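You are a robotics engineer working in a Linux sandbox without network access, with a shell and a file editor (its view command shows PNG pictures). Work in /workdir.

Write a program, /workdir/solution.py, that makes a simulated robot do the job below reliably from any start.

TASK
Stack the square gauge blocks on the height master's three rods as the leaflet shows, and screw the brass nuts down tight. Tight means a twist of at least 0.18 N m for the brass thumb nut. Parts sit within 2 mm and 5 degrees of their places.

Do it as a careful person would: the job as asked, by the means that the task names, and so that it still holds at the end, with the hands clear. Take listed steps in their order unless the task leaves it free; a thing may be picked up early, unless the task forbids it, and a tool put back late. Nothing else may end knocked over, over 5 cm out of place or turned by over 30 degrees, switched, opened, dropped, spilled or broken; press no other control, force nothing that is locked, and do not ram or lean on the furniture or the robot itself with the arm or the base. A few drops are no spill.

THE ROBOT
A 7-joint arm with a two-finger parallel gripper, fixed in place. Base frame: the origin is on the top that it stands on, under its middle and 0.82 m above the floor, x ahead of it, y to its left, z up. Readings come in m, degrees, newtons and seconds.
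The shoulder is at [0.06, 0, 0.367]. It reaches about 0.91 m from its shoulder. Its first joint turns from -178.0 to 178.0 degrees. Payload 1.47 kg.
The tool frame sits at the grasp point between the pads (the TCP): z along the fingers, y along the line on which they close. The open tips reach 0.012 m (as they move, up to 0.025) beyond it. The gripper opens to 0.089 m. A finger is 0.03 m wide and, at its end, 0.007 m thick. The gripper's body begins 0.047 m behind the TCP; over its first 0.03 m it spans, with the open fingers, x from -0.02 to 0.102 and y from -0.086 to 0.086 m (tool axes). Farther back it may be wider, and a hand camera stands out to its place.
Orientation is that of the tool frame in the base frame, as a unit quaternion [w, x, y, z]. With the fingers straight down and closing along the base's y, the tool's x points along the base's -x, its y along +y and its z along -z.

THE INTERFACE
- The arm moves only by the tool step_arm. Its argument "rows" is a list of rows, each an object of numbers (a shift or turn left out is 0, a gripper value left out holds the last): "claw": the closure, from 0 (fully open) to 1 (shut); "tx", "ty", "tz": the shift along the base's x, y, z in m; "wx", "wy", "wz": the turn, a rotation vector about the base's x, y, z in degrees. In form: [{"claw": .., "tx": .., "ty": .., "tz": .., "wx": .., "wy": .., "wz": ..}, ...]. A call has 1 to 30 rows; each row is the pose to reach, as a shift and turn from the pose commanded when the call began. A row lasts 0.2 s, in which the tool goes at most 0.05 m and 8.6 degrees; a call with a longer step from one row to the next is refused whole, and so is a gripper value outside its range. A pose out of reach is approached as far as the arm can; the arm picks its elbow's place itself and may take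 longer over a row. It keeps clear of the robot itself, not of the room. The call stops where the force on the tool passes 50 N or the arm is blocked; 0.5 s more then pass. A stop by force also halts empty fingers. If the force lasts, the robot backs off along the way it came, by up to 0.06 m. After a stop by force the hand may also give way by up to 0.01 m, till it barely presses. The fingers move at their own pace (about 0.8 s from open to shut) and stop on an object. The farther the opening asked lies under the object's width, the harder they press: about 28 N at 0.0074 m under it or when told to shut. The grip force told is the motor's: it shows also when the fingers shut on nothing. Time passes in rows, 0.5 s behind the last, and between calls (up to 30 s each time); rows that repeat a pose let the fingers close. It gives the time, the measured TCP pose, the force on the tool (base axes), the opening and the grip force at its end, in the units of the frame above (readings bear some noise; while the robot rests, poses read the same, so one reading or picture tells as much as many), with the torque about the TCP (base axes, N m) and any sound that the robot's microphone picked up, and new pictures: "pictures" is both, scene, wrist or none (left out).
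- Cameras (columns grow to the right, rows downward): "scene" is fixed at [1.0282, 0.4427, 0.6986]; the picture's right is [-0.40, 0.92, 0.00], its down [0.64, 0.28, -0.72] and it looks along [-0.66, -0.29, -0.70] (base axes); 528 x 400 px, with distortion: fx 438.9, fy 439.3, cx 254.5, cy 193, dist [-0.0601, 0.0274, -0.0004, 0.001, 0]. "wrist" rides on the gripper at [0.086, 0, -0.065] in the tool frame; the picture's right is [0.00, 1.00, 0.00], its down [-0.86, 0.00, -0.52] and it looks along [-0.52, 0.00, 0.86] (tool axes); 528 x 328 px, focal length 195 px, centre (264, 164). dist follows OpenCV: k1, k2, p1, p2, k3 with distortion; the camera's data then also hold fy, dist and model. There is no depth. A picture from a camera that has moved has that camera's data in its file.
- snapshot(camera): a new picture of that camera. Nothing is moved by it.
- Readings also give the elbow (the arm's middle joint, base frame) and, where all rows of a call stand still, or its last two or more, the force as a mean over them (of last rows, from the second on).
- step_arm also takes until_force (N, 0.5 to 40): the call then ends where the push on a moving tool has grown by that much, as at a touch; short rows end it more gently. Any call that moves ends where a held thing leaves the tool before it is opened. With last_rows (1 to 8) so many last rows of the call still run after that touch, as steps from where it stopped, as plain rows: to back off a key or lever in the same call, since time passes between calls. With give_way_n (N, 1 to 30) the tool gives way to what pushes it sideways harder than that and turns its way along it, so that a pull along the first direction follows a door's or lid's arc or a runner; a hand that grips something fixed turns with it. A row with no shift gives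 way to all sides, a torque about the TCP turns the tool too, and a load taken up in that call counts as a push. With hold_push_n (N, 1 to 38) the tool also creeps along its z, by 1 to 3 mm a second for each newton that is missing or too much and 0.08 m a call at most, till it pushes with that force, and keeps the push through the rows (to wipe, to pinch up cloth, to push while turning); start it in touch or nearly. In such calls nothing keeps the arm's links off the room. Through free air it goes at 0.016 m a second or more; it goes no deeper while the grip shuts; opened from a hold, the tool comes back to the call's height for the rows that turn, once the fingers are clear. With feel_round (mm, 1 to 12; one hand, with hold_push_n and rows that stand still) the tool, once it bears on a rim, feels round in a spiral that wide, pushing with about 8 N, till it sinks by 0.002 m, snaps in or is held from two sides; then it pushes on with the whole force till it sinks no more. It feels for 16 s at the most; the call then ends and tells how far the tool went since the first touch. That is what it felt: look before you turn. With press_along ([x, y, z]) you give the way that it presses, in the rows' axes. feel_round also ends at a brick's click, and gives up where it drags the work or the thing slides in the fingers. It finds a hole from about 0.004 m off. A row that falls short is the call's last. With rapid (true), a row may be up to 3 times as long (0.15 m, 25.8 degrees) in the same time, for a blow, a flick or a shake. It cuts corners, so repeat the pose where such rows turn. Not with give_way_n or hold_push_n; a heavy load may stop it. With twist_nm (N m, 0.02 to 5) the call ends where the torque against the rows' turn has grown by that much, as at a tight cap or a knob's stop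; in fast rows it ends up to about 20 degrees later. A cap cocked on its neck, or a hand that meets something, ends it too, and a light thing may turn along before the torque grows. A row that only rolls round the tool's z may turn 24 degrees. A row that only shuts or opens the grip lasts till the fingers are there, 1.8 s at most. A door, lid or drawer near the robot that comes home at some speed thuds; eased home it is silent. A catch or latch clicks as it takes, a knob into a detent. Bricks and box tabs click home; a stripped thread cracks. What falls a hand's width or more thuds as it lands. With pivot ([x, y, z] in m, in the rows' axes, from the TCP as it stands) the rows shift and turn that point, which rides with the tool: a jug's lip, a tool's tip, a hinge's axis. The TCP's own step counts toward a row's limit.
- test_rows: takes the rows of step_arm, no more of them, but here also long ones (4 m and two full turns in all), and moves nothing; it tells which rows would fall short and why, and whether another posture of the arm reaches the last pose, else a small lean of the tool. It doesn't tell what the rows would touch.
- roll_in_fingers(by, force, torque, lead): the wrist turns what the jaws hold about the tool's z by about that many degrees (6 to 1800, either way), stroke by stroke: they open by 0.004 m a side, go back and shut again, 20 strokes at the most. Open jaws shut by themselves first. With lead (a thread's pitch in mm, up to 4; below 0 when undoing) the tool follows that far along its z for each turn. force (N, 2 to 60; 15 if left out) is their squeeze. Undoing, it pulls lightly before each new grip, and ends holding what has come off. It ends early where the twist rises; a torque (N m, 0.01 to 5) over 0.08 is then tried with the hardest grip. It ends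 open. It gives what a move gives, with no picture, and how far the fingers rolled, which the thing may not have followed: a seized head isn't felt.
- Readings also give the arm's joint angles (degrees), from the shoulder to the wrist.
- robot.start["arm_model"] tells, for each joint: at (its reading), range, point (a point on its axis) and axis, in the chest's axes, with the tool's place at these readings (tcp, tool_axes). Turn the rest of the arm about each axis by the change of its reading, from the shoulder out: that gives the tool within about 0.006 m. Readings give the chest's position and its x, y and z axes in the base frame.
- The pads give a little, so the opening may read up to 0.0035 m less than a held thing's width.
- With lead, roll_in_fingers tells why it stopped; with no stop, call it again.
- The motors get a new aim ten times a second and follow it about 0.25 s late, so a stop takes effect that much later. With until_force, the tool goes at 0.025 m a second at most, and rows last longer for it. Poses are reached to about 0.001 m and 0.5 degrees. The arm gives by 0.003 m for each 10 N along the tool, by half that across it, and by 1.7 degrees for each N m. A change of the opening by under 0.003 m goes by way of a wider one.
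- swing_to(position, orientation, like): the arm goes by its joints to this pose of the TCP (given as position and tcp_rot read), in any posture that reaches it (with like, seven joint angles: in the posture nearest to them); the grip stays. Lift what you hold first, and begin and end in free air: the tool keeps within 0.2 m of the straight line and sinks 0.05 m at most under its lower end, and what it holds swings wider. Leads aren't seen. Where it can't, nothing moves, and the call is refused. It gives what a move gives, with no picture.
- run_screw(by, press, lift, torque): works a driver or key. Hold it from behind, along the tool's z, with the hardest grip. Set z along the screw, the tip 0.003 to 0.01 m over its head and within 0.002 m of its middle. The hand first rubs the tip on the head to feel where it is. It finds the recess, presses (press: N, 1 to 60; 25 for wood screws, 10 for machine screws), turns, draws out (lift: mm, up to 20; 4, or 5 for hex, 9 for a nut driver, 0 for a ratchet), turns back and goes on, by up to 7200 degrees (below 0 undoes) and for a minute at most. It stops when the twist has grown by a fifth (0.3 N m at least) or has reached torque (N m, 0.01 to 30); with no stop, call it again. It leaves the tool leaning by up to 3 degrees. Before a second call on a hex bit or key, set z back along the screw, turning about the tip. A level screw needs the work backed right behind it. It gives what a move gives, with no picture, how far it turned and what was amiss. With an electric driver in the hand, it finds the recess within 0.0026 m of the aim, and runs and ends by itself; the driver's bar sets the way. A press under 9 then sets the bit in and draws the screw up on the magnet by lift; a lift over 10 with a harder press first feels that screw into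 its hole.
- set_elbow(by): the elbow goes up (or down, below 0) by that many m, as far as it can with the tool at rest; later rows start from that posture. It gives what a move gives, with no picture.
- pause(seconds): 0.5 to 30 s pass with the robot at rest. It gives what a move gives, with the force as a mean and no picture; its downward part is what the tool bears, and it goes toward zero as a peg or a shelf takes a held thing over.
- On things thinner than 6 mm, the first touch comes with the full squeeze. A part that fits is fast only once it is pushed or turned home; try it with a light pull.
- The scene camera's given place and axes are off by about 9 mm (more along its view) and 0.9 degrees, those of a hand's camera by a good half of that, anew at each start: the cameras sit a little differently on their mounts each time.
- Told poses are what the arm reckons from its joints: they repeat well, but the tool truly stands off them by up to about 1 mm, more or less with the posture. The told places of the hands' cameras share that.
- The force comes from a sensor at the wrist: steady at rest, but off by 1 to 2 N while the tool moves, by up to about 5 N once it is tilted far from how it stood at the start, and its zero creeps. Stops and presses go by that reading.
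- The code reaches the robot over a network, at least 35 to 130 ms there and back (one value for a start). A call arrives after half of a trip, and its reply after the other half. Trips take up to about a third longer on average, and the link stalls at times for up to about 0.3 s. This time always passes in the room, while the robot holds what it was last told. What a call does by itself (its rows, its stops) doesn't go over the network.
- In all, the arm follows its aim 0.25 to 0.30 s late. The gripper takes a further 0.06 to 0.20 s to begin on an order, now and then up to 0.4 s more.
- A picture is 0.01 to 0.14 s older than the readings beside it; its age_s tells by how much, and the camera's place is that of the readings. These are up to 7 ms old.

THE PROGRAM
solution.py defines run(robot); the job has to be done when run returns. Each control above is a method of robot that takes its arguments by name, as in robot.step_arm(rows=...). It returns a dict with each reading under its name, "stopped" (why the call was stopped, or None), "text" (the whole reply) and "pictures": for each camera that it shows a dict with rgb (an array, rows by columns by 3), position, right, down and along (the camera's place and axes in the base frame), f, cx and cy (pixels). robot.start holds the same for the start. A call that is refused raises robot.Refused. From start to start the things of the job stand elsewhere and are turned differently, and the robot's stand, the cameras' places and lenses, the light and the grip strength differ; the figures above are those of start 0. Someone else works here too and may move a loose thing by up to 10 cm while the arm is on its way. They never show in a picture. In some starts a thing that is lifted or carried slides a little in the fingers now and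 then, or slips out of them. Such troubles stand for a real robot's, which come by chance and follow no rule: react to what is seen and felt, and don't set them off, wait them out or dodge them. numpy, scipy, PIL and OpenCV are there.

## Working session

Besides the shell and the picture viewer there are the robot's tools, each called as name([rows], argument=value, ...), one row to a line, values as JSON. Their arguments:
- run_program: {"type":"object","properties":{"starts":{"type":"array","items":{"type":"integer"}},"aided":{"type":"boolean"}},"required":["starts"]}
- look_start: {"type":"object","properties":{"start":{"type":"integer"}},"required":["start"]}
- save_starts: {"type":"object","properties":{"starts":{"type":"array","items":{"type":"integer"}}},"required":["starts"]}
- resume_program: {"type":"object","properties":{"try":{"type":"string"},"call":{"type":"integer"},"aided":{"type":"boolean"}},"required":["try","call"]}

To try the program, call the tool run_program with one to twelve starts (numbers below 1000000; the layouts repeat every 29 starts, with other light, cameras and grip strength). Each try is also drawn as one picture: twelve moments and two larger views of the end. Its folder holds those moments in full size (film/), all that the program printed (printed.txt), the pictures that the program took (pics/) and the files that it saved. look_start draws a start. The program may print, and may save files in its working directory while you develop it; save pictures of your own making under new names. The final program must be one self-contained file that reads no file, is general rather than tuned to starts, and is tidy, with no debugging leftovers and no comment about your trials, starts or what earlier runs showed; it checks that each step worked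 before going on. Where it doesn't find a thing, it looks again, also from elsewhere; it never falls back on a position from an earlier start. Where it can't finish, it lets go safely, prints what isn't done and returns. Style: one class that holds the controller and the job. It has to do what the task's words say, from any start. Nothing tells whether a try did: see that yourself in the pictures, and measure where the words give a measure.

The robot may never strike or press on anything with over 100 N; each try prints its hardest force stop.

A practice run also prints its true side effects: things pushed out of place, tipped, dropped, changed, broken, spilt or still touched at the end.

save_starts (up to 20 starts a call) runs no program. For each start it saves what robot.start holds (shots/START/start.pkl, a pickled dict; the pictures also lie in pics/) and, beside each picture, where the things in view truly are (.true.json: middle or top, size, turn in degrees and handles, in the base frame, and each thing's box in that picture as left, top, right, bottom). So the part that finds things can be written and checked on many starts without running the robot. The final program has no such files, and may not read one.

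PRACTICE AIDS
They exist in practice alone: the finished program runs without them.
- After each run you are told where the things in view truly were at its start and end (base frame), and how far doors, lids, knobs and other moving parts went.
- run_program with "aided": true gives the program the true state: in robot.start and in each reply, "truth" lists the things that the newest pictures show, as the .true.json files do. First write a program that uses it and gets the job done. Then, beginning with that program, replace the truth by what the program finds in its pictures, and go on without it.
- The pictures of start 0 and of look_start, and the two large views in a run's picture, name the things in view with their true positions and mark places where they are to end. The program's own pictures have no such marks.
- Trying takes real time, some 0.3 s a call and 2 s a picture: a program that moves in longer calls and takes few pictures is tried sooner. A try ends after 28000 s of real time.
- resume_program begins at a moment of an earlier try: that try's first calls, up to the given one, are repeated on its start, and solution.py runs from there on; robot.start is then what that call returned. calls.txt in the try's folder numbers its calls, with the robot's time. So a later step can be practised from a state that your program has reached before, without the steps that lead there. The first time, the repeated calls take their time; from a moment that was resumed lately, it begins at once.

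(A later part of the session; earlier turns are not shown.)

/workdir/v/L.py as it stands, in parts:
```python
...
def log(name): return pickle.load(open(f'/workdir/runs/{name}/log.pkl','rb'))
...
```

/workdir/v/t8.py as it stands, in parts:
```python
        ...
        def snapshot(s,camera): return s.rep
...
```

run_program(starts=[1,2,4,5,6,7,8,9,10,11], aided=true)

```text
start 1: the program ran to its end; ended at 678 s after 444 calls; force stops 0; side effects: none; picture: runs/015_start1/film.png
truly, at the start (base frame, m): master base middle [0.523, -0.252, 0.07], turned 78.0 degrees; square steel block middle [0.266, -0.217, 0.01], turned -16.0 degrees; square ceramic block middle [0.666, -0.231, 0.008], turned 104.0 degrees; square carbide block middle [0.621, -0.079, 0.005], turned -75.0 degrees; square steel block middle [0.724, -0.019, 0.015], turned -125.0 degrees; square ceramic block middle [0.384, -0.267, 0.013], turned 67.0 degrees; square carbide block middle [0.717, -0.077, 0.008], turned 97.0 degrees; square steel block middle [0.796, -0.042, 0.025], turned -94.0 degrees; square ceramic block middle [0.665, -0.278, 0.018], turned -55.0 degrees; square carbide block middle [0.73, -0.185, 0.01], turned -74.0 degrees; brass thumb nut middle [0.354, -0.196, 0.007], turned 44.0 degrees; brass thumb nut middle [0.43, -0.164, 0.007], turned 72.0 degrees; brass thumb nut middle [0.787, -0.284, 0.007], turned -21.0 degrees
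truly, at the end (base frame, m): master base middle [0.523, -0.252, 0.07], turned 78.0 degrees; square steel block middle [0.509, -0.319, 0.033], turned -12.0 degrees; square ceramic block middle [0.509, -0.319, 0.05], turned 78.0 degrees; square carbide block middle [0.509, -0.319, 0.063], turned -102.0 degrees; square steel block middle [0.523, -0.252, 0.038], turned 168.0 degrees; square ceramic block middle [0.523, -0.251, 0.065], turned 78.0 degrees; square carbide block middle [0.523, -0.252, 0.085], turned 78.0 degrees; square steel block middle [0.537, -0.186, 0.048], turned -102.0 degrees; square ceramic block middle [0.537, -0.185, 0.09], turned -12.0 degrees; square carbide block middle [0.537, -0.185, 0.118], turned -102.0 degrees; brass thumb nut middle [0.509, -0.318, 0.075], turned 11.0 degrees; brass thumb nut middle [0.523, -0.252, 0.1], turned 68.0 degrees; brass thumb nut middle [0.537, -0.185, 0.135], turned -25.0 degrees; leaflet middle [0.42, 0.08, 0.133], turned 4.0 degrees
t 677.9 calls 444 cpu 18

start 2: the program ran to its end; ended at 733 s after 465 calls; force stops 0; side effects: none; picture: runs/015_start2/film.png
truly, at the start (base frame, m): master base middle [0.42, -0.17, 0.07], turned 0.0 degrees; square steel block middle [0.32, -0.052, 0.01], turned 83.0 degrees; square ceramic block middle [0.445, -0.267, 0.008], turned 92.0 degrees; square carbide block middle [0.283, -0.223, 0.005], turned 172.0 degrees; square steel block middle [0.692, -0.149, 0.015], turned -152.0 degrees; square ceramic block middle [0.479, -0.094, 0.013], turned 96.0 degrees; square carbide block middle [0.527, -0.037, 0.008], turned 174.0 degrees; square steel block middle [0.675, -0.225, 0.025], turned -171.0 degrees; square ceramic block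 middle [0.285, -0.279, 0.018], turned 26.0 degrees; square carbide block middle [0.598, -0.255, 0.01], turned -95.0 degrees; brass thumb nut middle [0.235, -0.145, 0.007], turned -83.0 degrees; brass thumb nut middle [0.372, -0.246, 0.007], turned 33.0 degrees; brass thumb nut middle [0.219, -0.059, 0.007], turned -161.0 degrees; leaflet middle [0.453, 0.103, 0.133], turned -1.0 degrees
truly, at the end (base frame, m): master base middle [0.42, -0.17, 0.07], turned 0.0 degrees; square steel block middle [0.352, -0.17, 0.033], turned 90.0 degrees; square ceramic block middle [0.352, -0.171, 0.05], turned 90.0 degrees; square carbide block middle [0.352, -0.17, 0.063], turned 180.0 degrees; square steel block middle [0.42, -0.17, 0.038], turned -180.0 degrees; square ceramic block middle [0.42, -0.17, 0.065], turned 0.0 degrees; square carbide block middle [0.42, -0.17, 0.085], turned 180.0 degrees; square steel block middle [0.488, -0.17, 0.048], turned -90.0 degrees; square ceramic block middle [0.488, -0.17, 0.09], turned 90.0 degrees; square carbide block middle [0.488, -0.17, 0.118], turned -89.0 degrees; brass thumb nut middle [0.352, -0.17, 0.075], turned -103.0 degrees; brass thumb nut middle [0.488, -0.17, 0.135], turned 11.0 degrees; brass thumb nut middle [0.42, -0.17, 0.1], turned 117.0 degrees; leaflet middle [0.453, 0.103, 0.133], turned -1.0 degrees
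t 733.4 calls 465 cpu 25

start 4: the program ran to its end; ended at 982 s after 576 calls; force stops 0; side effects: none; picture: runs/015_start4/film.png
truly, at the start (base frame, m): master base middle [0.425, 0.255, 0.07], turned 43.0 degrees; square steel block middle [0.306, 0.158, 0.01], turned 90.0 degrees; square ceramic block middle [0.617, 0.331, 0.008], turned -4.0 degrees; square carbide block middle [0.49, 0.147, 0.005], turned -72.0 degrees; square steel block middle [0.49, 0.473, 0.015], turned -51.0 degrees; square ceramic block middle [0.586, 0.278, 0.013], turned -125.0 degrees; square carbide block middle [0.358, 0.3, 0.008], turned -6.0 degrees; square steel block middle [0.692, 0.419, 0.025], turned -77.0 degrees; square ceramic block middle [0.443, 0.166, 0.018], turned -46.0 degrees; square carbide block middle [0.492, 0.39, 0.01], turned -124.0 degrees; brass thumb nut middle [0.224, 0.075, 0.007], turned 140.0 degrees; brass thumb nut middle [0.533, 0.238, 0.007], turned 4.0 degrees; brass thumb nut middle [0.533, 0.362, 0.007], turned -69.0 degrees; leaflet middle [0.255, 0.485, 0.133], turned 43.0 degrees
truly, at the end (base frame, m): master base middle [0.425, 0.255, 0.07], turned 43.0 degrees; square steel block middle [0.374, 0.209, 0.033], turned 133.0 degrees; square ceramic block middle [0.374, 0.209, 0.05], turned -47.0 degrees; square carbide block middle [0.375, 0.21, 0.063], turned -47.0 degrees; square steel block middle [0.424, 0.255, 0.038], turned -137.0 degrees; square ceramic block middle [0.425, 0.256, 0.065], turned -137.0 degrees; square carbide block middle [0.424, 0.255, 0.085], turned -47.0 degrees; square steel block middle [0.475, 0.302, 0.048], turned -47.0 degrees; square ceramic block middle [0.474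, 0.301, 0.091], turned -48.0 degrees; square carbide block middle [0.475, 0.301, 0.118], turned -137.0 degrees; brass thumb nut middle [0.224, 0.075, 0.007], turned 140.0 degrees; brass thumb nut middle [0.425, 0.255, 0.1], turned -2.0 degrees; brass thumb nut middle [0.375, 0.209, 0.075], turned -72.0 degrees; leaflet middle [0.255, 0.485, 0.133], turned 43.0 degrees
Stopped: the brass nut for rod 3 would not go on
Not done: brass nut for rod 3
t 982.0 calls 576 cpu 56

start 5: the program ran to its end; ended at 728 s after 477 calls; force stops 0; side effects: none; picture: runs/015_start5/film.png
truly, at the start (base frame, m): master base middle [0.388, 0.183, 0.07], turned 52.0 degrees; square steel block middle [0.163, -0.009, 0.01], turned 116.0 degrees; square ceramic block middle [0.315, 0.256, 0.008], turned -110.0 degrees; square carbide block middle [0.5, 0.291, 0.005], turned -132.0 degrees; square steel block middle [0.528, 0.326, 0.015], turned 164.0 degrees; square ceramic block middle [0.274, 0.185, 0.013], turned 153.0 degrees; square carbide block middle [0.459, 0.378, 0.008], turned 120.0 degrees; square steel block middle [0.631, 0.311, 0.025], turned -53.0 degrees; square ceramic block middle [0.313, 0.024, 0.018], turned 131.0 degrees; square carbide block middle [0.417, 0.093, 0.01], turned 69.0 degrees; brass thumb nut middle [0.185, 0.124, 0.007], turned 49.0 degrees; brass thumb nut middle [0.6, 0.275, 0.007], turned 71.0 degrees; brass thumb nut middle [0.408, 0.324, 0.007], turned 88.0 degrees
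truly, at the end (base frame, m): master base middle [0.388, 0.183, 0.07], turned 52.0 degrees; square steel block middle [0.347, 0.129, 0.033], turned -128.0 degrees; square ceramic block middle [0.346, 0.129, 0.05], turned -128.0 degrees; square carbide block middle [0.346, 0.13, 0.063], turned -128.0 degrees; square steel block middle [0.388, 0.183, 0.038], turned 142.0 degrees; square ceramic block middle [0.387, 0.183, 0.065], turned 142.0 degrees; square carbide block middle [0.388, 0.184, 0.085], turned 143.0 degrees; square steel block middle [0.43, 0.237, 0.048], turned -38.0 degrees; square ceramic block middle [0.429, 0.237, 0.09], turned 142.0 degrees; square carbide block middle [0.43, 0.237, 0.118], turned 52.0 degrees; brass thumb nut middle [0.43, 0.237, 0.135], turned -12.0 degrees; brass thumb nut middle [0.388, 0.183, 0.1], turned 100.0 degrees; brass thumb nut middle [0.346, 0.129, 0.075], turned 57.0 degrees; leaflet middle [0.225, 0.421, 0.133], turned 42.0 degrees
t 727.6 calls 477 cpu 29

start 6: the program ran to its end; ended at 148 s after 97 calls; force stops 0; side effects: none; picture: runs/015_start6/film.png
truly, at the start (base frame, m): master base middle [0.469, 0.316, 0.07], turned 54.0 degrees; square steel block middle [0.52, 0.24, 0.01], turned -16.0 degrees; square ceramic block middle [0.404, 0.416, 0.008], turned 85.0 degrees; square carbide block middle [0.323, 0.212, 0.005], turned 119.0 degrees; square steel block middle [0.55, 0.45, 0.015], turned -8.0 degrees; square ceramic block middle [0.296, 0.0, 0.013], turned -31.0 degrees; square carbide block middle [0.497, 0.177, 0.008], turned -142.0 degrees; square steel block middle [0.356, 0.161, 0.025], turned 108.0 degrees; square ceramic block middle [0.26, 0.248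, 0.018], turned -137.0 degrees; square carbide block middle [0.602, 0.301, 0.01], turned 158.0 degrees; brass thumb nut middle [0.339, 0.056, 0.007], turned -106.0 degrees; brass thumb nut middle [0.655, 0.397, 0.007], turned 15.0 degrees; brass thumb nut middle [0.414, 0.084, 0.007], turned 102.0 degrees
truly, at the end (base frame, m): master base middle [0.469, 0.316, 0.07], turned 54.0 degrees; square steel block middle [0.428, 0.261, 0.033], turned -36.0 degrees; square ceramic block middle [0.404, 0.416, 0.008], turned 85.0 degrees; square carbide block middle [0.323, 0.212, 0.005], turned 119.0 degrees; square steel block middle [0.535, 0.438, 0.012], turned -47.0 degrees; square ceramic block middle [0.296, 0.0, 0.013], turned -31.0 degrees; square carbide block middle [0.497, 0.177, 0.008], turned -142.0 degrees; square steel block middle [0.356, 0.161, 0.025], turned 108.0 degrees; square ceramic block middle [0.26, 0.248, 0.018], turned -137.0 degrees; square carbide block middle [0.602, 0.301, 0.01], turned 158.0 degrees; brass thumb nut middle [0.339, 0.056, 0.007], turned -106.0 degrees; brass thumb nut middle [0.655, 0.397, 0.007], turned 15.0 degrees; brass thumb nut middle [0.414, 0.084, 0.007], turned 102.0 degrees; leaflet middle [0.19, 0.438, 0.133], turned 48.0 degrees
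Stopped: there is no way to take hold of the 30 mm steel block for rod 2
Not done: 30 mm steel block for rod 2, 50 mm steel block for rod 3, 15 mm ceramic block for rod 1, 25 mm ceramic block for rod 2, 35 mm ceramic block for rod 3, 10 mm carbide block for rod 1, 15 mm carbide block for rod 2, 20 mm carbide block for rod 3, brass nut for rod 1, brass nut for rod 2, brass nut for rod 3
t 147.9 calls 97 cpu 19

start 7: the program ran to its end; ended at 320 s after 230 calls; force stops 0; side effects: none; picture: runs/015_start7/film.png
truly, at the start (base frame, m): master base middle [0.227, -0.408, 0.07], turned -49.0 degrees; square steel block middle [-0.051, -0.242, 0.01], turned -118.0 degrees; square ceramic block middle [0.427, -0.407, 0.008], turned 72.0 degrees; square carbide block middle [0.002, -0.216, 0.005], turned -128.0 degrees; square steel block middle [0.387, -0.601, 0.015], turned -89.0 degrees; square ceramic block middle [0.175, -0.235, 0.013], turned -68.0 degrees; square carbide block middle [0.402, -0.457, 0.008], turned -134.0 degrees; square steel block middle [0.341, -0.305, 0.025], turned -98.0 degrees; square ceramic block middle [0.129, -0.427, 0.018], turned 30.0 degrees; square carbide block middle [0.328, -0.569, 0.01], turned -154.0 degrees; brass thumb nut middle [0.267, -0.308, 0.007], turned -164.0 degrees; brass thumb nut middle [0.048, -0.258, 0.007], turned -125.0 degrees; brass thumb nut middle [0.107, -0.323, 0.007], turned -86.0 degrees; leaflet middle [0.468, -0.209, 0.133], turned -44.0 degrees
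truly, at the end (base frame, m): master base middle [0.227, -0.408, 0.07], turned -49.0 degrees; square steel block middle [0.183, -0.356, 0.033], turned -49.0 degrees; square ceramic block middle [0.183, -0.356, 0.051], turned 41.0 degrees; square carbide block middle [0.002, -0.216, 0.005], turned -128.0 degrees; square steel block middle [0.227, -0.408, 0.038], turned -139.0 degrees; square ceramic block middle [0.227, -0.407, 0.066], turned -49.0 degrees; square carbide block middle [0.402, -0.457, 0.008], turned -134.0 degrees; square steel block middle [0.271, -0.459, 0.048], turned -139.0 degrees; square ceramic block middle [0.162, -0.468, 0.012], turned 34.0 degrees; square carbide block middle [0.328, -0.569, 0.01], turned -154.0 degrees; brass thumb nut middle [0.267, -0.308, 0.007], turned -164.0 degrees; brass thumb nut middle [0.048, -0.258, 0.007], turned -125.0 degrees; brass thumb nut middle [0.107, -0.323, 0.007], turned -86.0 degrees; leaflet middle [0.468, -0.209, 0.133], turned -44.0 degrees
Stopped: the 35 mm ceramic block for rod 3 is not to be found
Not done: 35 mm ceramic block for rod 3, 10 mm carbide block for rod 1, 15 mm carbide block for rod 2, 20 mm carbide block for rod 3, brass nut for rod 1, brass nut for rod 2, brass nut for rod 3
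t 319.7 calls 230 cpu 23

start 8: the program ran to its end; ended at 721 s after 453 calls; force stops 0; side effects: none; picture: runs/015_start8/film.png
truly, at the start (base frame, m): master base middle [0.292, -0.45, 0.07], turned -41.0 degrees; square steel block middle [0.179, -0.515, 0.01], turned -47.0 degrees; square ceramic block middle [0.447, -0.449, 0.008], turned -22.0 degrees; square carbide block middle [0.167, -0.377, 0.005], turned -152.0 degrees; square steel block middle [0.252, -0.579, 0.015], turned 18.0 degrees; square ceramic block middle [0.309, -0.356, 0.013], turned 47.0 degrees; square carbide block middle [0.46, -0.599, 0.008], turned 116.0 degrees; square steel block middle [0.555, -0.458, 0.025], turned 122.0 degrees; square ceramic block middle [0.337, -0.671, 0.018], turned -53.0 degrees; square carbide block middle [0.376, -0.642, 0.01], turned -131.0 degrees; brass thumb nut middle [0.268, -0.25, 0.007], turned 48.0 degrees; brass thumb nut middle [0.085, -0.397, 0.007], turned -106.0 degrees; brass thumb nut middle [0.15, -0.195, 0.007], turned -65.0 degrees; leaflet middle [0.431, -0.181, 0.133], turned -53.0 degrees
truly, at the end (base frame, m): master base middle [0.292, -0.45, 0.07], turned -41.0 degrees; square steel block middle [0.241, -0.405, 0.033], turned -41.0 degrees; square ceramic block middle [0.241, -0.406, 0.05], turned -41.0 degrees; square carbide block middle [0.241, -0.406, 0.063], turned -131.0 degrees; square steel block middle [0.292, -0.45, 0.038], turned -41.0 degrees; square ceramic block middle [0.292, -0.451, 0.065], turned 49.0 degrees; square carbide block middle [0.292, -0.45, 0.085], turned 139.0 degrees; square steel block middle [0.343, -0.495, 0.048], turned 139.0 degrees; square ceramic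 block middle [0.343, -0.495, 0.09], turned -42.0 degrees; square carbide block middle [0.343, -0.495, 0.118], turned -131.0 degrees; brass thumb nut middle [0.292, -0.45, 0.1], turned 47.0 degrees; brass thumb nut middle [0.343, -0.495, 0.135], turned -80.0 degrees; brass thumb nut middle [0.24, -0.406, 0.075], turned -95.0 degrees; leaflet middle [0.431, -0.181, 0.133], turned -53.0 degrees
The fingers slid on the brass nut for rod 3 before it was felt to be tight.
t 721.2 calls 453 cpu 20

start 9: the program ran to its end; ended at 800 s after 477 calls; force stops 0; side effects: none; picture: runs/015_start9/film.png
truly, at the start (base frame, m): master base middle [0.205, 0.325, 0.07], turned 97.0 degrees; square steel block middle [0.3, 0.399, 0.01], turned 143.0 degrees; square ceramic block middle [0.259, 0.48, 0.008], turned 122.0 degrees; square carbide block middle [0.102, 0.342, 0.005], turned 166.0 degrees; square steel block middle [0.181, 0.495, 0.015], turned -105.0 degrees; square ceramic block middle [0.217, 0.155, 0.013], turned 71.0 degrees; square carbide block middle [0.105, 0.62, 0.008], turned -99.0 degrees; square steel block middle [0.162, 0.583, 0.025], turned 41.0 degrees; square ceramic block middle [0.12, 0.28, 0.018], turned 95.0 degrees; square carbide block middle [0.31, 0.5, 0.01], turned -138.0 degrees; brass thumb nut middle [0.166, 0.185, 0.007], turned -98.0 degrees; brass thumb nut middle [0.231, 0.538, 0.007], turned 171.0 degrees; brass thumb nut middle [0.124, 0.47, 0.007], turned 13.0 degrees; leaflet middle [-0.031, 0.451, 0.133], turned 89.0 degrees
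truly, at the end (base frame, m): master base middle [0.205, 0.325, 0.07], turned 97.0 degrees; square steel block middle [0.213, 0.257, 0.033], turned -173.0 degrees; square ceramic block middle [0.212, 0.257, 0.05], turned 96.0 degrees; square carbide block middle [0.213, 0.257, 0.063], turned -174.0 degrees; square steel block middle [0.205, 0.326, 0.038], turned -174.0 degrees; square ceramic block middle [0.205, 0.325, 0.065], turned 96.0 degrees; square carbide block middle [0.205, 0.325, 0.085], turned 6.0 degrees; square steel block middle [0.197, 0.393, 0.048], turned 6.0 degrees; square ceramic block middle [0.197, 0.393, 0.09], turned 97.0 degrees; square carbide block middle [0.198, 0.393, 0.118], turned -174.0 degrees; brass thumb nut middle [0.197, 0.393, 0.135], turned -109.0 degrees; brass thumb nut middle [0.205, 0.325, 0.1], turned 130.0 degrees; brass thumb nut middle [0.212, 0.258, 0.075], turned 4.0 degrees; leaflet middle [-0.031, 0.451, 0.133], turned 89.0 degrees
The fingers slid on the brass nut for rod 1 before it was felt to be tight.
The fingers slid on the brass nut for rod 2 before it was felt to be tight.
The fingers slid on the brass nut for rod 3 before it was felt to be tight.
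t 799.9 calls 477 cpu 25

start 10: the program ran to its end; ended at 685 s after 449 calls; force stops 0; side effects: none; picture: runs/015_start10/film.png
truly, at the start (base frame, m): master base middle [0.222, 0.385, 0.07], turned 92.0 degrees; square steel block middle [0.148, 0.396, 0.01], turned 7.0 degrees; square ceramic block middle [0.143, 0.304, 0.008], turned 157.0 degrees; square carbide block middle [0.124, 0.473, 0.005], turned 135.0 degrees; square steel block middle [0.168, 0.609, 0.015], turned -75.0 degrees; square ceramic block middle [0.056, 0.312, 0.013], turned 47.0 degrees; square carbide block middle [0.202, 0.557, 0.008], turned -123.0 degrees; square steel block middle [0.267, 0.622, 0.025], turned -52.0 degrees; square ceramic block middle [0.326, 0.35, 0.018], turned -136.0 degrees; square carbide block middle [0.103, 0.548, 0.01], turned -148.0 degrees; brass thumb nut middle [0.327, 0.28, 0.007], turned 7.0 degrees; brass thumb nut middle [0.298, 0.57, 0.007], turned 86.0 degrees; brass thumb nut middle [0.318, 0.4, 0.007], turned 75.0 degrees; leaflet middle [-0.1, 0.454, 0.133], turned 88.0 degrees
truly, at the end (base frame, m): master base middle [0.221, 0.385, 0.07], turned 92.0 degrees; square steel block middle [0.223, 0.317, 0.033], turned -88.0 degrees; square ceramic block middle [0.224, 0.318, 0.05], turned -178.0 degrees; square carbide block middle [0.224, 0.317, 0.063], turned 92.0 degrees; square steel block middle [0.222, 0.386, 0.038], turned -178.0 degrees; square ceramic block middle [0.221, 0.385, 0.065], turned 2.0 degrees; square carbide block middle [0.221, 0.385, 0.085], turned -88.0 degrees; square steel block middle [0.219, 0.454, 0.048], turned 2.0 degrees; square ceramic block middle [0.219, 0.454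, 0.09], turned -88.0 degrees; square carbide block middle [0.219, 0.454, 0.118], turned -178.0 degrees; brass thumb nut middle [0.219, 0.453, 0.135], turned -15.0 degrees; brass thumb nut middle [0.221, 0.385, 0.1], turned 35.0 degrees; brass thumb nut middle [0.224, 0.317, 0.075], turned 56.0 degrees; leaflet middle [-0.1, 0.454, 0.133], turned 88.0 degrees
t 685.1 calls 449 cpu 17

start 11: the program ran to its end; ended at 713 s after 454 calls; force stops 0; side effects: none; picture: runs/015_start11/film.png
truly, at the start (base frame, m): master base middle [0.22, -0.49, 0.07], turned -41.0 degrees; square steel block middle [0.151, -0.533, 0.01], turned 1.0 degrees; square ceramic block middle [0.353, -0.556, 0.008], turned -121.0 degrees; square carbide block middle [0.043, -0.215, 0.005], turned 98.0 degrees; square steel block middle [0.512, -0.554, 0.015], turned -83.0 degrees; square ceramic block middle [0.027, -0.384, 0.013], turned 55.0 degrees; square carbide block middle [0.442, -0.473, 0.008], turned -73.0 degrees; square steel block middle [0.284, -0.687, 0.025], turned 150.0 degrees; square ceramic block middle [0.127, -0.23, 0.018], turned -76.0 degrees; square carbide block middle [0.309, -0.465, 0.01], turned -176.0 degrees; brass thumb nut middle [0.164, -0.263, 0.007], turned 148.0 degrees; brass thumb nut middle [0.284, -0.343, 0.007], turned -97.0 degrees; brass thumb nut middle [0.263, -0.406, 0.007], turned -63.0 degrees; leaflet middle [0.387, -0.189, 0.133], turned -49.0 degrees
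truly, at the end (base frame, m): master base middle [0.22, -0.489, 0.07], turned -41.0 degrees; square steel block middle [0.169, -0.445, 0.033], turned 47.0 degrees; square ceramic block middle [0.169, -0.445, 0.05], turned -132.0 degrees; square carbide block middle [0.169, -0.445, 0.063], turned 138.0 degrees; square steel block middle [0.22, -0.49, 0.038], turned -133.0 degrees; square ceramic block middle [0.22, -0.489, 0.065], turned 48.0 degrees; square carbide block middle [0.221, -0.489, 0.085], turned -132.0 degrees; square steel block middle [0.271, -0.535, 0.048], turned -133.0 degrees; square ceramic block middle [0.271, -0.535, 0.09], turned -132.0 degrees; square carbide block middle [0.271, -0.535, 0.118], turned 138.0 degrees; brass thumb nut middle [0.22, -0.489, 0.1], turned 113.0 degrees; brass thumb nut middle [0.271, -0.534, 0.135], turned -163.0 degrees; brass thumb nut middle [0.169, -0.445, 0.075], turned -96.0 degrees; leaflet middle [0.387, -0.189, 0.133], turned -49.0 degrees
t 713.4 calls 454 cpu 24
```

```bash
cd /workdir/v; cat > t13.py <<'E'
from L import *
import glob
for f in sorted(glob.glob(f'/workdir/runs/{sys.argv[1]}_start*/log.pkl')):
    name=f.split('/')[-2]; D=log(name); out={}
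    L=[e for e in D['log'] if e['call']!='say']
    for k,e in enumerate(L):
        if e['call']=='step_arm' and 'twist_nm' in e['kw']:
            r=e['reply']; o=out.setdefault(e['part'],[0,''])
            if e['kw']['twist_nm']<.1: o[0]+=1; ff=r['finger_force']
            else: o[1]+=f" {'S' if r['stopped'] else ''}{r['moment'][2]-L[k-1]['reply']['moment'][2]:.2f}"
    if out: print(name,ff,list(out.values()))
E
python t13.py 015; cat ../runs/012_start3/printed.txt | cut -c1-200 | head -40; sed -n 10,40p ../dev/e6.py
```

```text
015_start1 28.1 [[9, ' S-0.10 S-0.02 S-0.16 0.20'], [9, ' S-0.24 S-0.16 S-0.13 0.15'], [9, ' S-0.14 S-0.18 S-0.17 0.14']]
015_start10 27.5 [[9, ' S-0.12 S-0.18 S-0.16 0.13'], [9, ' S-0.09 S-0.06 S-0.15 0.25'], [9, ' S-0.11 S-0.21 S-0.20 0.14']]
015_start11 27.6 [[9, ' S-0.12 S-0.17 S-0.16 0.12'], [9, ' S-0.21 S-0.13 S-0.14 0.16'], [9, ' S-0.04 S-0.06 S-0.15 0.18']]
015_start2 28.0 [[9, ' S-0.16 S-0.05 S-0.10 0.19'], [9, ' S-0.12 S-0.16 S-0.09 0.17'], [9, ' S-0.16 S-0.18 S-0.12 0.16']]
015_start4 28.2 [[9, ' S-0.10 0.11 S-0.06 0.04'], [9, ' S-0.09 S-0.12 S-0.12 0.15']]
015_start5 27.4 [[9, ' S-0.14 S-0.13 S-0.24 0.03'], [9, ' S-0.20 S-0.16 S-0.19 0.16'], [9, ' S-0.18 S-0.08 S-0.20 0.18']]
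015_start8 21.8 [[9, ' S-0.13 S-0.03 S0.03 0.18'], [9, ' S-0.11 0.15 S-0.03 0.21'], [9, ' 0.08 0.12 0.12 0.16']]
015_start9 20.7 [[9, ' 0.07 0.04 0.13 0.08'], [9, ' 0.08 0.13 0.07 0.14'], [9, ' 0.08 0.05 0.03 0.09']]
begin t 202.4 p [0.3975 0.2072 0.0969] F [-0.4, -1.3, 0.4] M [-0.08, 0.05, 0.0] gap 0.0259 28.3 q [22.6, 15.1, 8.1, 144.4, -5.9, 20.7, -125.7] None
   truth [(0.07, 52.0), (0.033, -128.0), (0.051, -33.0), (0.063, -128.0), (0.075, -22.0)]
roll 200 step 24 {'twist_nm': 0.08}: went 122.8 Mz -0.08 F [-1.5, 0.3, 0.2] 0.0259 27.8 stopped in row 7: the torque grew by the amount as None
   truth [(0.07, 52.0), (0.033, -128.0), (0.05, -33.0), (0.063, -128.0), (0.075, -144.0)]
roll -85.7 step 24 {}: went -85.8 Mz 0.01 F [-0.2, 0.0, -0.4] 0.036 0.0  None
roll 120 step 4 {'twist_nm': 0.1}: went 8.1 Mz -0.08 F [0.1, 0.8, 0.1] 0.0259 27.6 stopped in row 3: the torque grew by the amount as None
   truth [(0.07, 52.0), (0.033, -128.0), (0.05, -33.0), (0.063, -128.0), (0.075, -152.0)]
roll -16.299999999999997 step 24 {}: went -16.4 Mz 0.0 F [0.1, 0.2, -0.3] 0.036 0.0  None
roll 120 step 4 {'twist_nm': 0.15}: went 8.3 Mz -0.1 F [0.6, 1.0, 0.3] 0.0259 27.5 stopped in row 3: the torque grew by the amount as None
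   truth [(0.07, 52.0), (0.033, -128.0), (0.05, -33.0), (0.063, -128.0), (0.075, -161.0)]
roll -8.799999999999997 step 24 {}: went -8.6 Mz 0.0 F [0.2, 0.5, 0.1] 0.0355 0.1  None
roll 120 step 4 {'twist_nm': 0.2}: went 12.5 Mz -0.1 F [0.3, 0.2, 0.1] 0.0259 28.1 stopped in row 4: the torque grew by the amount as None
   truth [(0.07, 52.0), (0.033, -128.0), (0.05, -33.0), (0.063, -128.0), (0.075, -167.0)]
roll -12.5 step 24 {}: went -12.7 Mz 0.0 F [0.3, 0.3, -0.2] 0.0355 0.1  None
roll 120 step 4 {'twist_nm': 0.25}: went 119.8 Mz 0.23 F [0.1, 0.0, -0.5] 0.0259 27.9  None
   truth [(0.07, 52.0), (0.033, -128.0), (0.05, -33.0), (0.063, -128.0), (0.075, -171.0)]
roll -110.9 step 24 {}: went -111.1 Mz -0.01 F [-0.1, 0.2, -0.5] 0.036 0.0  None
roll 120 step 4 {'twist_nm': 0.3}: went 120.1 Mz 0.09 F [0.1, 0.4, 0.0] 0.0259 27.4  None
   truth [(0.07, 52.0), (0.033, -128.0), (0.05, -33.0), (0.063, -128.0), (0.075, -173.0)]
roll -118.2 step 24 {}: went -118.3 Mz 0.0 F [0.1, 0.6, 0.0] 0.036 0.0  None
roll 120 step 4 {'twist_nm': 0.4}: went 120.0 Mz 0.11 F [0.1, 0.4, -0.5] 0.0259 27.6  None
   truth [(0.07, 52.0), (0.033, -128.0), (0.05, -33.0), (0.063, -128.0), (0.075, -175.0)]
roll -120.6 step 24 {}: went -120.6 Mz 0.0 F [0.5, 0.4, -0.3] 0.036 0.0  None
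RIF 0.25 120.0 2 None None
   truth [(0.07, 52.0), (0.033, -128.0), (0.05, -33.0), (0.063, -128.0), (0.075, -176.0)]
roll -128.3 step 24 {}: went -128.4 Mz -0.01 F [0.3, 0.4, 0.1] 0.036 0.0  None
RIF 0.35 120.0 2 None None
   truth [(0.07, 52.0), (0.033, -128.0), (0.05, -33.0), (0.063, -128.0), (0.075, -177.0)]
roll 37.4 step 24 {}: went 37.4 Mz 0.0 F [-0.1, 0.8, -0.3] 0.036 0.1  None
roll -20 step 2 {'twist_nm': 0.05}: went -0.6 Mz 0.2 F [-0.2, 0.1, 0.5] 0.0259 28.4 stopped in row 2: the torque grew by the amount as None
   truth [(0.07, 52.0), (0.033, -128.0), (0.05, -33.0), (0.063, -128.0), (0.075, -177.0)]
roll -20 step 2 {'twist_nm': 0.1}: went -0.6 Mz 0.24 F [0.4, 0.0, 0.3] 0.0259 28.0 stopped in row 2: the torque grew by the amount as None
   truth [(0.07, 52.0), (0.033, -128.0), (0.05, -33.0), (0.063, -128.0), (0.075, -177.0)]
roll -20 step 2 {'twist_nm': 0.15}: went -5.0 Mz 0.13 F [0.6, 0.2, 0.1] 0.0257 28.0 stopped in row 4: the torque grew by the amount as None
   truth [(0.07, 52.0), (0.033, -128.0), (0.05, -33.0), (0.063, -128.0), (0.075, -177.0)]
roll -20 step 2 {'twist_nm': 0.2}: went -2.3 Mz 0.09 F [-0.4, 0.1, 1.1] 0.0257 28.1 stopped in row 3: the torque grew by the amount as None
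   truth [(0.07, 52.0), (0.033, -128.0), (0.05, -33.0), (0.063, -128.0), (0.075, -177.0)]
roll -20 step 2 {'twist_nm': 0.25}: went -19.4 Mz -0.18 F [0.3, 1.1, 0.2] 0.0259 27.8  None
   truth [(0.07, 52.0), (0.033, -128.0), (0.05, -33.0), (0.063, -128.0), (0.075, -176.0)]
roll -20 step 2 {'twist_nm': 0.3}: went -19.7 Mz -0.16 F [0.2, 0.7, -0.4] 0.0259 28.4  None
        print(f'roll {a} step {step} {kw}: went {-Rot.from_matrix(b.R@R0.T).as_rotvec(degrees=True)[2]:.1f} Mz',o['moment'][2],'F',o['wrist_force'],o['finger_gap'],o['finger_force'],(o['stopped'] or '')[:50],o.get('heard')); return o
    def reset():
        b.move(claw=cl(0.036)); roll(-100-b.o['joint angles'][6]); b.move(claw=1)
    tr()
    if b.o['joint angles'][6]>-60: reset()
    for i in range(10):
        o=roll(200,-0.0005,twist_nm=0.08); tr()
        if o['stopped']: break
        reset()
    for tq in [0.1,0.15,0.2,0.25,0.3,0.4]:
        reset(); roll(120,step=4,twist_nm=tq); tr()
    for tq in [0.25,0.35]:
        reset(); o=b.up(robot.roll_in_fingers(by=120,force=30,torque=tq,lead=1.0)); print('RIF',tq,o['fingers rolled'],o['strokes'],o['stopped'],o.get('heard')); tr(); b.claw=cl(0.038)
    b.move(claw=cl(0.036)); roll(60-b.o['joint angles'][6])
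    for tq in [0.05,0.1,0.15,0.2,0.25,0.3]:
        b.move(claw=cl(0.036)); b.move(claw=1); roll(-20,step=2,twist_nm=tq); tr()
    print('real',time.time()-t0)
```

```bash
cd /workdir; for s in 1 9; do python v/L.py 015_start$s 0 9999 9 | grep -B3 -m1 "torque grew" | cut -c1-170; done; python v/L.py 015_start9 0 9999 9 | grep -A30 -m1 "torque grew" | grep "twist_nm" | cut -c1-170; sed -n '240,243p' runs/015_start1/calls.txt | cut -c1-200; python - <<'E'
import sys; sys.path.insert(0,'/workdir/v')
from L import *
D=log('015_start9'); e=[e for e in D['log'] if 'twist_nm' in e.get('kw',{})][10]; print(e['reply']['text'], e['reply'].keys())
E
```

```text
249 p9 screw_dow/g/twist [11] wz=260.0  | t363 [508.4, -317.8, 96.1] F[-0.1, 0.2, -0.1] Mz0.01 g36.0 
250 p9 screw_dow/g/twist/glide [1] ty=-0.5,tz=0.9,wz=-0.3  | t364 [508.1, -318.8, 97.5] F[-0.1, -0.2, 0.2] Mz0.00 g36.0 
251 p9 screw_dow/g/twist/set_gap [1]   | t365 [508.6, -318.8, 97.4] F[2.3, -0.1, 0.0] Mz0.02 g25.8 
252 p9 screw_dow/g/twist [11] tz=-0.7,wz=-260.0 twist_nm=0.08 | t366 [507.7, -318.6, 97.2] F[0.3, 0.6, 1.1] Mz-0.08 g25.5 stopped in row 5: the torque grew by the amount 
238 p9 screw_dow/g/twist [11] wz=260.3  | t343 [212.1, 257.5, 96.8] F[-0.2, 0.6, -0.1] Mz0.00 g35.7 
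239 p9 screw_dow/g/twist/glide [1] ty=0.4,tz=0.3  | t344 [211.8, 257.3, 96.8] F[-0.3, 0.3, 0.0] Mz0.00 g35.7 
240 p9 screw_dow/g/twist/set_gap [1]   | t345 [211.9, 257.7, 96.8] F[-1.7, -0.1, 1.7] Mz0.00 g25.5 
241 p9 screw_dow/g/twist [11] tz=-0.7,wz=-260.0 twist_nm=0.08 | t347 [212.8, 258.6, 96.5] F[-0.3, 0.6, 0.4] Mz0.03 g25.5 stopped in row 6: the torque grew by the amount a
241 p9 screw_dow/g/twist [11] tz=-0.7,wz=-260.0 twist_nm=0.08 | t347 [212.8, 258.6, 96.5] F[-0.3, 0.6, 0.4] Mz0.03 g25.5 stopped in row 6: the torque grew by the amount a
246 p9 screw_dow/g/twist [11] tz=-0.7,wz=-260.0 twist_nm=0.08 | t355 [212.8, 257.2, 96.2] F[2.5, -0.4, 0.0] Mz0.02 g25.5 
251 p9 screw_dow/g/twist [11] tz=-0.7,wz=-260.0 twist_nm=0.08 | t365 [212.6, 257.7, 95.7] F[2.4, -0.9, 0.1] Mz0.01 g26.1 
256 p9 screw_dow/g/twist [11] tz=-0.7,wz=-260.0 twist_nm=0.08 | t374 [212.5, 258.0, 96.8] F[-0.4, 0.4, -0.1] Mz-0.02 g26.1 
261 p9 screw_dow/g/twist [11] tz=-0.7,wz=-260.0 twist_nm=0.08 | t384 [212.4, 257.9, 96.4] F[1.1, 3.3, 0.0] Mz0.04 g25.5 
266 p9 screw_dow/g/twist [11] tz=-0.7,wz=-260.0 twist_nm=0.08 | t393 [212.4, 257.9, 96.4] F[0.3, -0.1, 0.2] Mz-0.07 g25.5 stopped in row 11: the torque grew by the amount
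240 345.6 s step_arm
241 346.8 s step_arm
242 350.1 s step_arm
243 351.3 s step_arm
time: 421.6
position: [0.2124, 0.2586, 0.097]
tcp_rot: [-0.001, 0.71, 0.704, 0.001]
wrist_force: [1.9, 2.2, -0.1]
moment: [0.04, -0.03, 0.08]
finger_gap: 0.0255
finger_force: 20.4
joint angles: [23.1, 3.2, 34.5, 163.3, -7.2, 14.0, -25.0]
elbow: [0.103, 0.0511, 0.657]
joints allow a turn about the tool's z of: [200.0, -190.0]
chest position: [-0.0001, 0.0002, 0.3668]
chest axes: [[1.0, 0.0, 0.0], [0.0, 1.0, 0.0], [0.0, 0.0, 1.0]] dict_keys(['stopped', 'text', 'time', 'position', 'tcp_rot', 'wrist_force', 'moment', 'finger_gap', 'finger_force', 'joint angles', 'elbow', "joints allow a turn about the tool's z of", 'chest position', 'chest axes', 'truth', 'pictures'])Exception ignored on flushing sys.stdout:
BrokenPipeError: [Errno 32] Broken pipe
Exception ignored on flushing sys.stdout:
BrokenPipeError: [Errno 32] Broken pipe
Exception ignored on flushing sys.stdout:
BrokenPipeError: [Errno 32] Broken pipe
```

```bash
cd /workdir; cat > dev/e7.py <<'E'
import numpy as np
from scipy.spatial.transform import Rotation as Rot
class B:
    def __init__(s,r): s.r=r; s.o=r.start; s.claw=.595; s.p0=np.array(s.o['position'])
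    def go(s,rows,**k):
        s.o=s.r.step_arm(rows=[dict(w,claw=s.claw) for w in rows],**k); return s.o
    def grip(s,c): s.claw=c; return s.go([{}])
    def roll(s,a,step=24,still=0,**k):
        n=int(np.ceil(abs(a)/step)); return s.go([dict(wz=-a*(i+1)/n) for i in range(n)]+[dict(wz=-a)]*still,**k)
    def yaw(s):
        T=s.r.snapshot(camera='wrist')['truth']; return min([t for t in T if 'nut' in t['name']],key=lambda t:np.linalg.norm(np.array(t['centre'][:2])-s.p0[:2]))['yaw']
    def hd(s): return round(Rot.from_quat(np.roll(s.o['tcp_rot'],-1)).as_euler('ZYX',degrees=True)[0],1)
def run(robot):
    b=B(robot); print(b.yaw())
    b.grip(1); b.roll(40,twist_nm=.05); print(b.yaw(),b.o['stopped'])
    for i in range(24):
        o=b.roll(4,step=4,twist_nm=.03) if i<0 else b.roll(4,step=1)
        print(i,b.hd(),b.yaw(),o['moment'][2],o['finger_gap'],o['finger_force'])
E
cp dev/e7.py solution.py
```

```text
(no output)
```

resume_program(try="015_start1", call=250, aided=true)

```text
start 1: the program ran to its end; ended at 401 s after 52 calls; force stops 0; side effects: hm nut0 is still touched; picture: runs/016_start1/film.png
truly, at the start (base frame, m): master base middle [0.523, -0.252, 0.07], turned 78.0 degrees; square steel block middle [0.266, -0.217, 0.01], turned -16.0 degrees; square ceramic block middle [0.666, -0.231, 0.008], turned 104.0 degrees; square carbide block middle [0.621, -0.079, 0.005], turned -75.0 degrees; square steel block middle [0.724, -0.019, 0.015], turned -125.0 degrees; square ceramic block middle [0.384, -0.267, 0.013], turned 67.0 degrees; square carbide block middle [0.717, -0.077, 0.008], turned 97.0 degrees; square steel block middle [0.796, -0.042, 0.025], turned -94.0 degrees; square ceramic block middle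 [0.665, -0.278, 0.018], turned -55.0 degrees; square carbide block middle [0.73, -0.185, 0.01], turned -74.0 degrees; brass thumb nut middle [0.354, -0.196, 0.007], turned 44.0 degrees; brass thumb nut middle [0.43, -0.164, 0.007], turned 72.0 degrees; brass thumb nut middle [0.787, -0.284, 0.007], turned -21.0 degrees
truly, at the end (base frame, m): master base middle [0.523, -0.252, 0.07], turned 78.0 degrees; square steel block middle [0.509, -0.319, 0.033], turned -12.0 degrees; square ceramic block middle [0.509, -0.319, 0.05], turned 78.0 degrees; square carbide block middle [0.509, -0.319, 0.063], turned -103.0 degrees; square steel block middle [0.523, -0.252, 0.038], turned 168.0 degrees; square ceramic block middle [0.523, -0.251, 0.066], turned 78.0 degrees; square carbide block middle [0.523, -0.252, 0.086], turned 78.0 degrees; square steel block middle [0.537, -0.186, 0.048], turned -102.0 degrees; square ceramic block middle [0.537, -0.185, 0.091], turned -12.0 degrees; square carbide block middle [0.537, -0.185, 0.118], turned -102.0 degrees; brass thumb nut middle [0.509, -0.318, 0.075], turned 12.0 degrees; brass thumb nut middle [0.43, -0.164, 0.007], turned 72.0 degrees; brass thumb nut middle [0.787, -0.284, 0.007], turned -21.0 degrees; leaflet middle [0.42, 0.08, 0.133], turned 4.0 degrees
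112.0
72.0 None
0 50.3 68.0 0.02 0.0258 27.6
1 46.4 64.0 0.02 0.0258 28.3
2 42.3 60.0 0.03 0.0258 27.4
3 38.4 56.0 0.04 0.0258 27.2
4 34.6 52.0 0.05 0.0258 28.1
5 30.4 48.0 0.05 0.0258 27.7
6 26.6 44.0 0.06 0.0258 28.3
7 22.5 40.0 0.06 0.0258 27.8
8 18.3 36.0 0.08 0.0258 28.0
9 14.4 32.0 0.06 0.0258 27.6
10 10.4 28.0 0.1 0.0258 28.2
11 6.7 25.0 0.11 0.0258 28.2
12 2.7 23.0 0.13 0.0258 28.0
13 -1.3 20.0 0.09 0.0255 28.0
14 -5.3 18.0 0.14 0.0255 27.5
15 -9.1 16.0 0.2 0.0258 27.4
16 -13.0 14.0 0.18 0.0258 27.9
17 -17.4 14.0 0.13 0.0258 28.3
18 -21.2 13.0 0.2 0.0258 28.6
19 -25.1 13.0 0.15 0.0255 27.2
20 -29.2 12.0 0.22 0.0258 27.8
21 -33.4 12.0 0.15 0.0258 27.4
22 -37.4 12.0 0.14 0.0258 27.9
23 -41.5 12.0 0.17 0.0255 27.8
```

```bash
cd /workdir; sed -i '/^def run/,$d' dev/e7.py; cat dev/e7.py - > solution.py <<'E'
def run(robot):
    b=B(robot); print(b.yaw())
    b.grip(1); b.roll(70); print(b.yaw())
    for i in range(8):
        o=b.roll(5,step=5); M=[o['moment'][2]]+[b.go([{}])['moment'][2] for _ in range(5)]
        print(i,b.hd(),b.yaw(),M)
    b.grip(.595); b.roll(-110)
    # fingertips on the head
    b.go([dict(tz=.018)]); b.grip(1-.018/.0888); 
    o=b.go([dict(tz=-.012)],until_force=5); print(o['position'],o['finger_gap'])
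    for push in (20,30,38):
        o=b.go([{}]*5,hold_push_n=push); print(o['position'],o['wrist_force'],o['moment'],o['finger_gap'])
        for i in range(4):
            o=b.roll(10,step=2,hold_push_n=push); print(push,b.hd(),b.yaw(),o['moment'][2],o['wrist_force'],o['finger_gap'],o['stopped'],o.get('heard'))
E
```

```text
(no output)
```

resume_program(try="015_start1", call=250, aided=true)

```text
start 1: the program ran to its end; ended at 438 s after 92 calls; force stops 0; side effects: hm steel20 is still touched; hm nut0 is still touched; picture: runs/017_start1/film.png
truly, at the start (base frame, m): master base middle [0.523, -0.252, 0.07], turned 78.0 degrees; square steel block middle [0.266, -0.217, 0.01], turned -16.0 degrees; square ceramic block middle [0.666, -0.231, 0.008], turned 104.0 degrees; square carbide block middle [0.621, -0.079, 0.005], turned -75.0 degrees; square steel block middle [0.724, -0.019, 0.015], turned -125.0 degrees; square ceramic block middle [0.384, -0.267, 0.013], turned 67.0 degrees; square carbide block middle [0.717, -0.077, 0.008], turned 97.0 degrees; square steel block middle [0.796, -0.042, 0.025], turned -94.0 degrees; square ceramic block middle [0.665, -0.278, 0.018], turned -55.0 degrees; square carbide block middle [0.73, -0.185, 0.01], turned -74.0 degrees; brass thumb nut middle [0.354, -0.196, 0.007], turned 44.0 degrees; brass thumb nut middle [0.43, -0.164, 0.007], turned 72.0 degrees; brass thumb nut middle [0.787, -0.284, 0.007], turned -21.0 degrees
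truly, at the end (base frame, m): master base middle [0.523, -0.252, 0.07], turned 78.0 degrees; square steel block middle [0.509, -0.319, 0.033], turned -12.0 degrees; square ceramic block middle [0.509, -0.319, 0.05], turned 78.0 degrees; square carbide block middle [0.509, -0.319, 0.063], turned -102.0 degrees; square steel block middle [0.523, -0.252, 0.038], turned 168.0 degrees; square ceramic block middle [0.523, -0.251, 0.066], turned 78.0 degrees; square carbide block middle [0.523, -0.252, 0.086], turned 78.0 degrees; square steel block middle [0.537, -0.186, 0.048], turned -102.0 degrees; square ceramic block middle [0.537, -0.185, 0.091], turned -12.0 degrees; square carbide block middle [0.537, -0.185, 0.118], turned -102.0 degrees; brass thumb nut middle [0.509, -0.318, 0.075], turned 13.0 degrees; brass thumb nut middle [0.43, -0.164, 0.007], turned 72.0 degrees; brass thumb nut middle [0.787, -0.284, 0.007], turned -21.0 degrees; leaflet middle [0.42, 0.08, 0.133], turned 4.0 degrees
112.0
42.0
0 19.6 37.0 [0.08, 0.05, 0.03, 0.02, 0.02, 0.01]
1 14.3 32.0 [0.11, 0.05, 0.03, 0.03, 0.03, 0.03]
2 9.6 28.0 [0.1, 0.03, 0.02, 0.02, 0.02, 0.03]
3 4.6 23.0 [0.07, 0.07, 0.05, 0.02, 0.01, 0.02]
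4 -0.6 20.0 [0.14, 0.12, 0.06, 0.07, 0.05, 0.03]
5 -5.6 17.0 [0.17, 0.06, 0.05, 0.11, -0.01, 0.01]
6 -10.6 15.0 [0.17, 0.08, 0.02, 0.05, 0.02, 0.02]
7 -15.3 14.0 [0.09, 0.07, 0.04, 0.06, 0.07, 0.05]
[0.5087, -0.3184, 0.107] 0.0177
[0.5099, -0.3187, 0.1067] [-7.4, 7.1, 21.2] [0.14, 0.4, -0.06] 0.0187
20 84.5 14.0 0.06 [-5.0, 2.7, 20.1] 0.0187 None None
20 74.5 14.0 0.15 [-4.9, -0.1, 19.1] 0.0187 None None
20 64.6 14.0 0.16 [-7.9, -1.4, 19.8] 0.0187 None None
20 54.4 14.0 0.21 [-9.0, -2.5, 19.8] 0.0187 None None
[0.5067, -0.3266, 0.1069] [-13.1, -0.4, 30.5] [0.39, 0.56, 0.23] 0.0197
30 44.5 14.0 0.34 [-15.1, -0.9, 30.1] 0.0197 None None
30 34.4 14.0 0.38 [-16.4, -1.3, 30.4] 0.019 None None
30 24.2 14.0 0.37 [-17.7, -1.0, 30.8] 0.0187 None None
30 14.1 13.0 0.3 [-19.3, 0.7, 32.8] 0.0187 None None
[0.5034, -0.3283, 0.1069] [-21.5, 1.3, 39.2] [0.62, 0.41, 0.39] 0.019
38 4.8 13.0 0.32 [-24.5, 9.6, 40.1] 0.0211 None None
38 0.9 13.0 -0.01 [-1.9, 1.0, 3.8] 0.0224 stopped in row 4: the held thing left the tool; the commanded pose is now the measured one None
38 -8.9 13.0 0.01 [-2.5, 3.7, 13.5] 0.0337 None None
38 -19.2 13.0 0.12 [-12.6, 5.9, 38.7] 0.0299 None None
```

```bash
cd /workdir; cat dev/e7.py - > solution.py <<'E'
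def run(robot):
    b=B(robot); print(b.yaw())
    b.grip(1); b.roll(20); print(b.yaw())
    for tq in (.04,.06,.08,.1,.12,.14,.16,.18,.2,.22,.24,.26):
        b.grip(.595); b.roll(-(110-b.hd()) if b.hd()<0 else -1); b.grip(1); h=b.hd(); y=b.yaw()
        o=b.roll(45,step=1.5,twist_nm=tq)
        print(tq,round(h-b.hd(),1),y,b.yaw(),o['moment'][2],(o['stopped'] or '')[:18],o.get('heard'))
    b.grip(.595)
E
```

```text
(no output)
```

resume_program(try="015_start1", call=250, aided=true)

```text
start 1: the program ran to its end; ended at 457 s after 77 calls; force stops 0; side effects: none; picture: runs/018_start1/film.png
truly, at the start (base frame, m): master base middle [0.523, -0.252, 0.07], turned 78.0 degrees; square steel block middle [0.266, -0.217, 0.01], turned -16.0 degrees; square ceramic block middle [0.666, -0.231, 0.008], turned 104.0 degrees; square carbide block middle [0.621, -0.079, 0.005], turned -75.0 degrees; square steel block middle [0.724, -0.019, 0.015], turned -125.0 degrees; square ceramic block middle [0.384, -0.267, 0.013], turned 67.0 degrees; square carbide block middle [0.717, -0.077, 0.008], turned 97.0 degrees; square steel block middle [0.796, -0.042, 0.025], turned -94.0 degrees; square ceramic block middle [0.665, -0.278, 0.018], turned -55.0 degrees; square carbide block middle [0.73, -0.185, 0.01], turned -74.0 degrees; brass thumb nut middle [0.354, -0.196, 0.007], turned 44.0 degrees; brass thumb nut middle [0.43, -0.164, 0.007], turned 72.0 degrees; brass thumb nut middle [0.787, -0.284, 0.007], turned -21.0 degrees
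truly, at the end (base frame, m): master base middle [0.523, -0.252, 0.07], turned 78.0 degrees; square steel block middle [0.509, -0.319, 0.033], turned -12.0 degrees; square ceramic block middle [0.509, -0.319, 0.05], turned 78.0 degrees; square carbide block middle [0.509, -0.319, 0.063], turned -103.0 degrees; square steel block middle [0.523, -0.252, 0.038], turned 168.0 degrees; square ceramic block middle [0.523, -0.251, 0.066], turned 78.0 degrees; square carbide block middle [0.523, -0.252, 0.086], turned 78.0 degrees; square steel block middle [0.537, -0.186, 0.048], turned -102.0 degrees; square ceramic block middle [0.537, -0.185, 0.091], turned -12.0 degrees; square carbide block middle [0.537, -0.185, 0.118], turned -102.0 degrees; brass thumb nut middle [0.509, -0.318, 0.075], turned 11.0 degrees; brass thumb nut middle [0.43, -0.164, 0.007], turned 72.0 degrees; brass thumb nut middle [0.787, -0.284, 0.007], turned -21.0 degrees; leaflet middle [0.42, 0.08, 0.133], turned 4.0 degrees
112.0
92.0
0.04 16.2 92.0 76.0 -0.01 stopped in row 12: None
0.06 30.0 76.0 47.0 -0.04 stopped in row 22: None
0.08 2.3 47.0 44.0 -0.05 stopped in row 3:  None
0.1 9.9 44.0 34.0 -0.06 stopped in row 8:  None
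0.12 6.2 35.0 29.0 -0.06 stopped in row 5:  None
0.14 4.3 29.0 25.0 -0.12 stopped in row 4:  None
0.16 2.3 25.0 23.0 -0.07 stopped in row 3:  None
0.18 3.5 23.0 19.0 -0.1 stopped in row 3:  None
0.2 3.1 19.0 18.0 -0.15 stopped in row 3:  None
0.22 16.1 18.0 16.0 -0.06 stopped in row 12: None
0.24 33.9 16.0 14.0 -0.1 stopped in row 24: None
0.26 44.3 14.0 11.0 0.2  None
```

```bash
cd /workdir; cat dev/e7.py - > solution.py <<'E'
def run(robot):
    b=B(robot); b.grip(1); b.roll(100,step=6); print(b.yaw())
    def trial(name,a=90,step=4,dz=0,dx=0,dy=0,tilt=0,rif=None,n=2,**k):
        out=[]
        for i in range(n):
            b.grip(.595); b.roll(b.hd()-130)
            R=Rot.from_quat(np.roll(b.o['tcp_rot'],-1)); want=Rot.from_euler('ZYX',[130,-tilt,180],degrees=True)
            nut=b.p0-[0,0,.019]; p=nut+want.apply([dx,0,-.019])+[0,0,dz]-np.array(b.o['position']); w=(want*R.inv()).as_rotvec(degrees=True)
            b.go([dict(zip(('tx','ty','tz','wx','wy','wz'),(np.r_[p,w]*j/4).tolist())) for j in range(1,5)]); b.grip(1)
            if rif: b.o=robot.roll_in_fingers(by=a,**rif); b.claw=.595
            else: b.roll(a,step=step,pivot=(nut-np.array(b.o['position'])).tolist(),**k)
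            out.append((b.yaw(),b.o['moment'][2],b.o['finger_force'],(b.o['stopped'] or '')[:30]))
        print(name,out)
    trial('std'); trial('fast',step=8.5); trial('slow',a=30,step=1)
    trial('deep',dz=-.003); trial('shallow',dz=.003); trial('edge+',dx=.011); trial('edge-',dx=-.011)
    trial('rif',rif=dict(force=60,torque=.5,lead=1)); trial('tilt',tilt=15,dz=.003,a=40)
    b.grip(.595)
E
```

```text
(no output)
```

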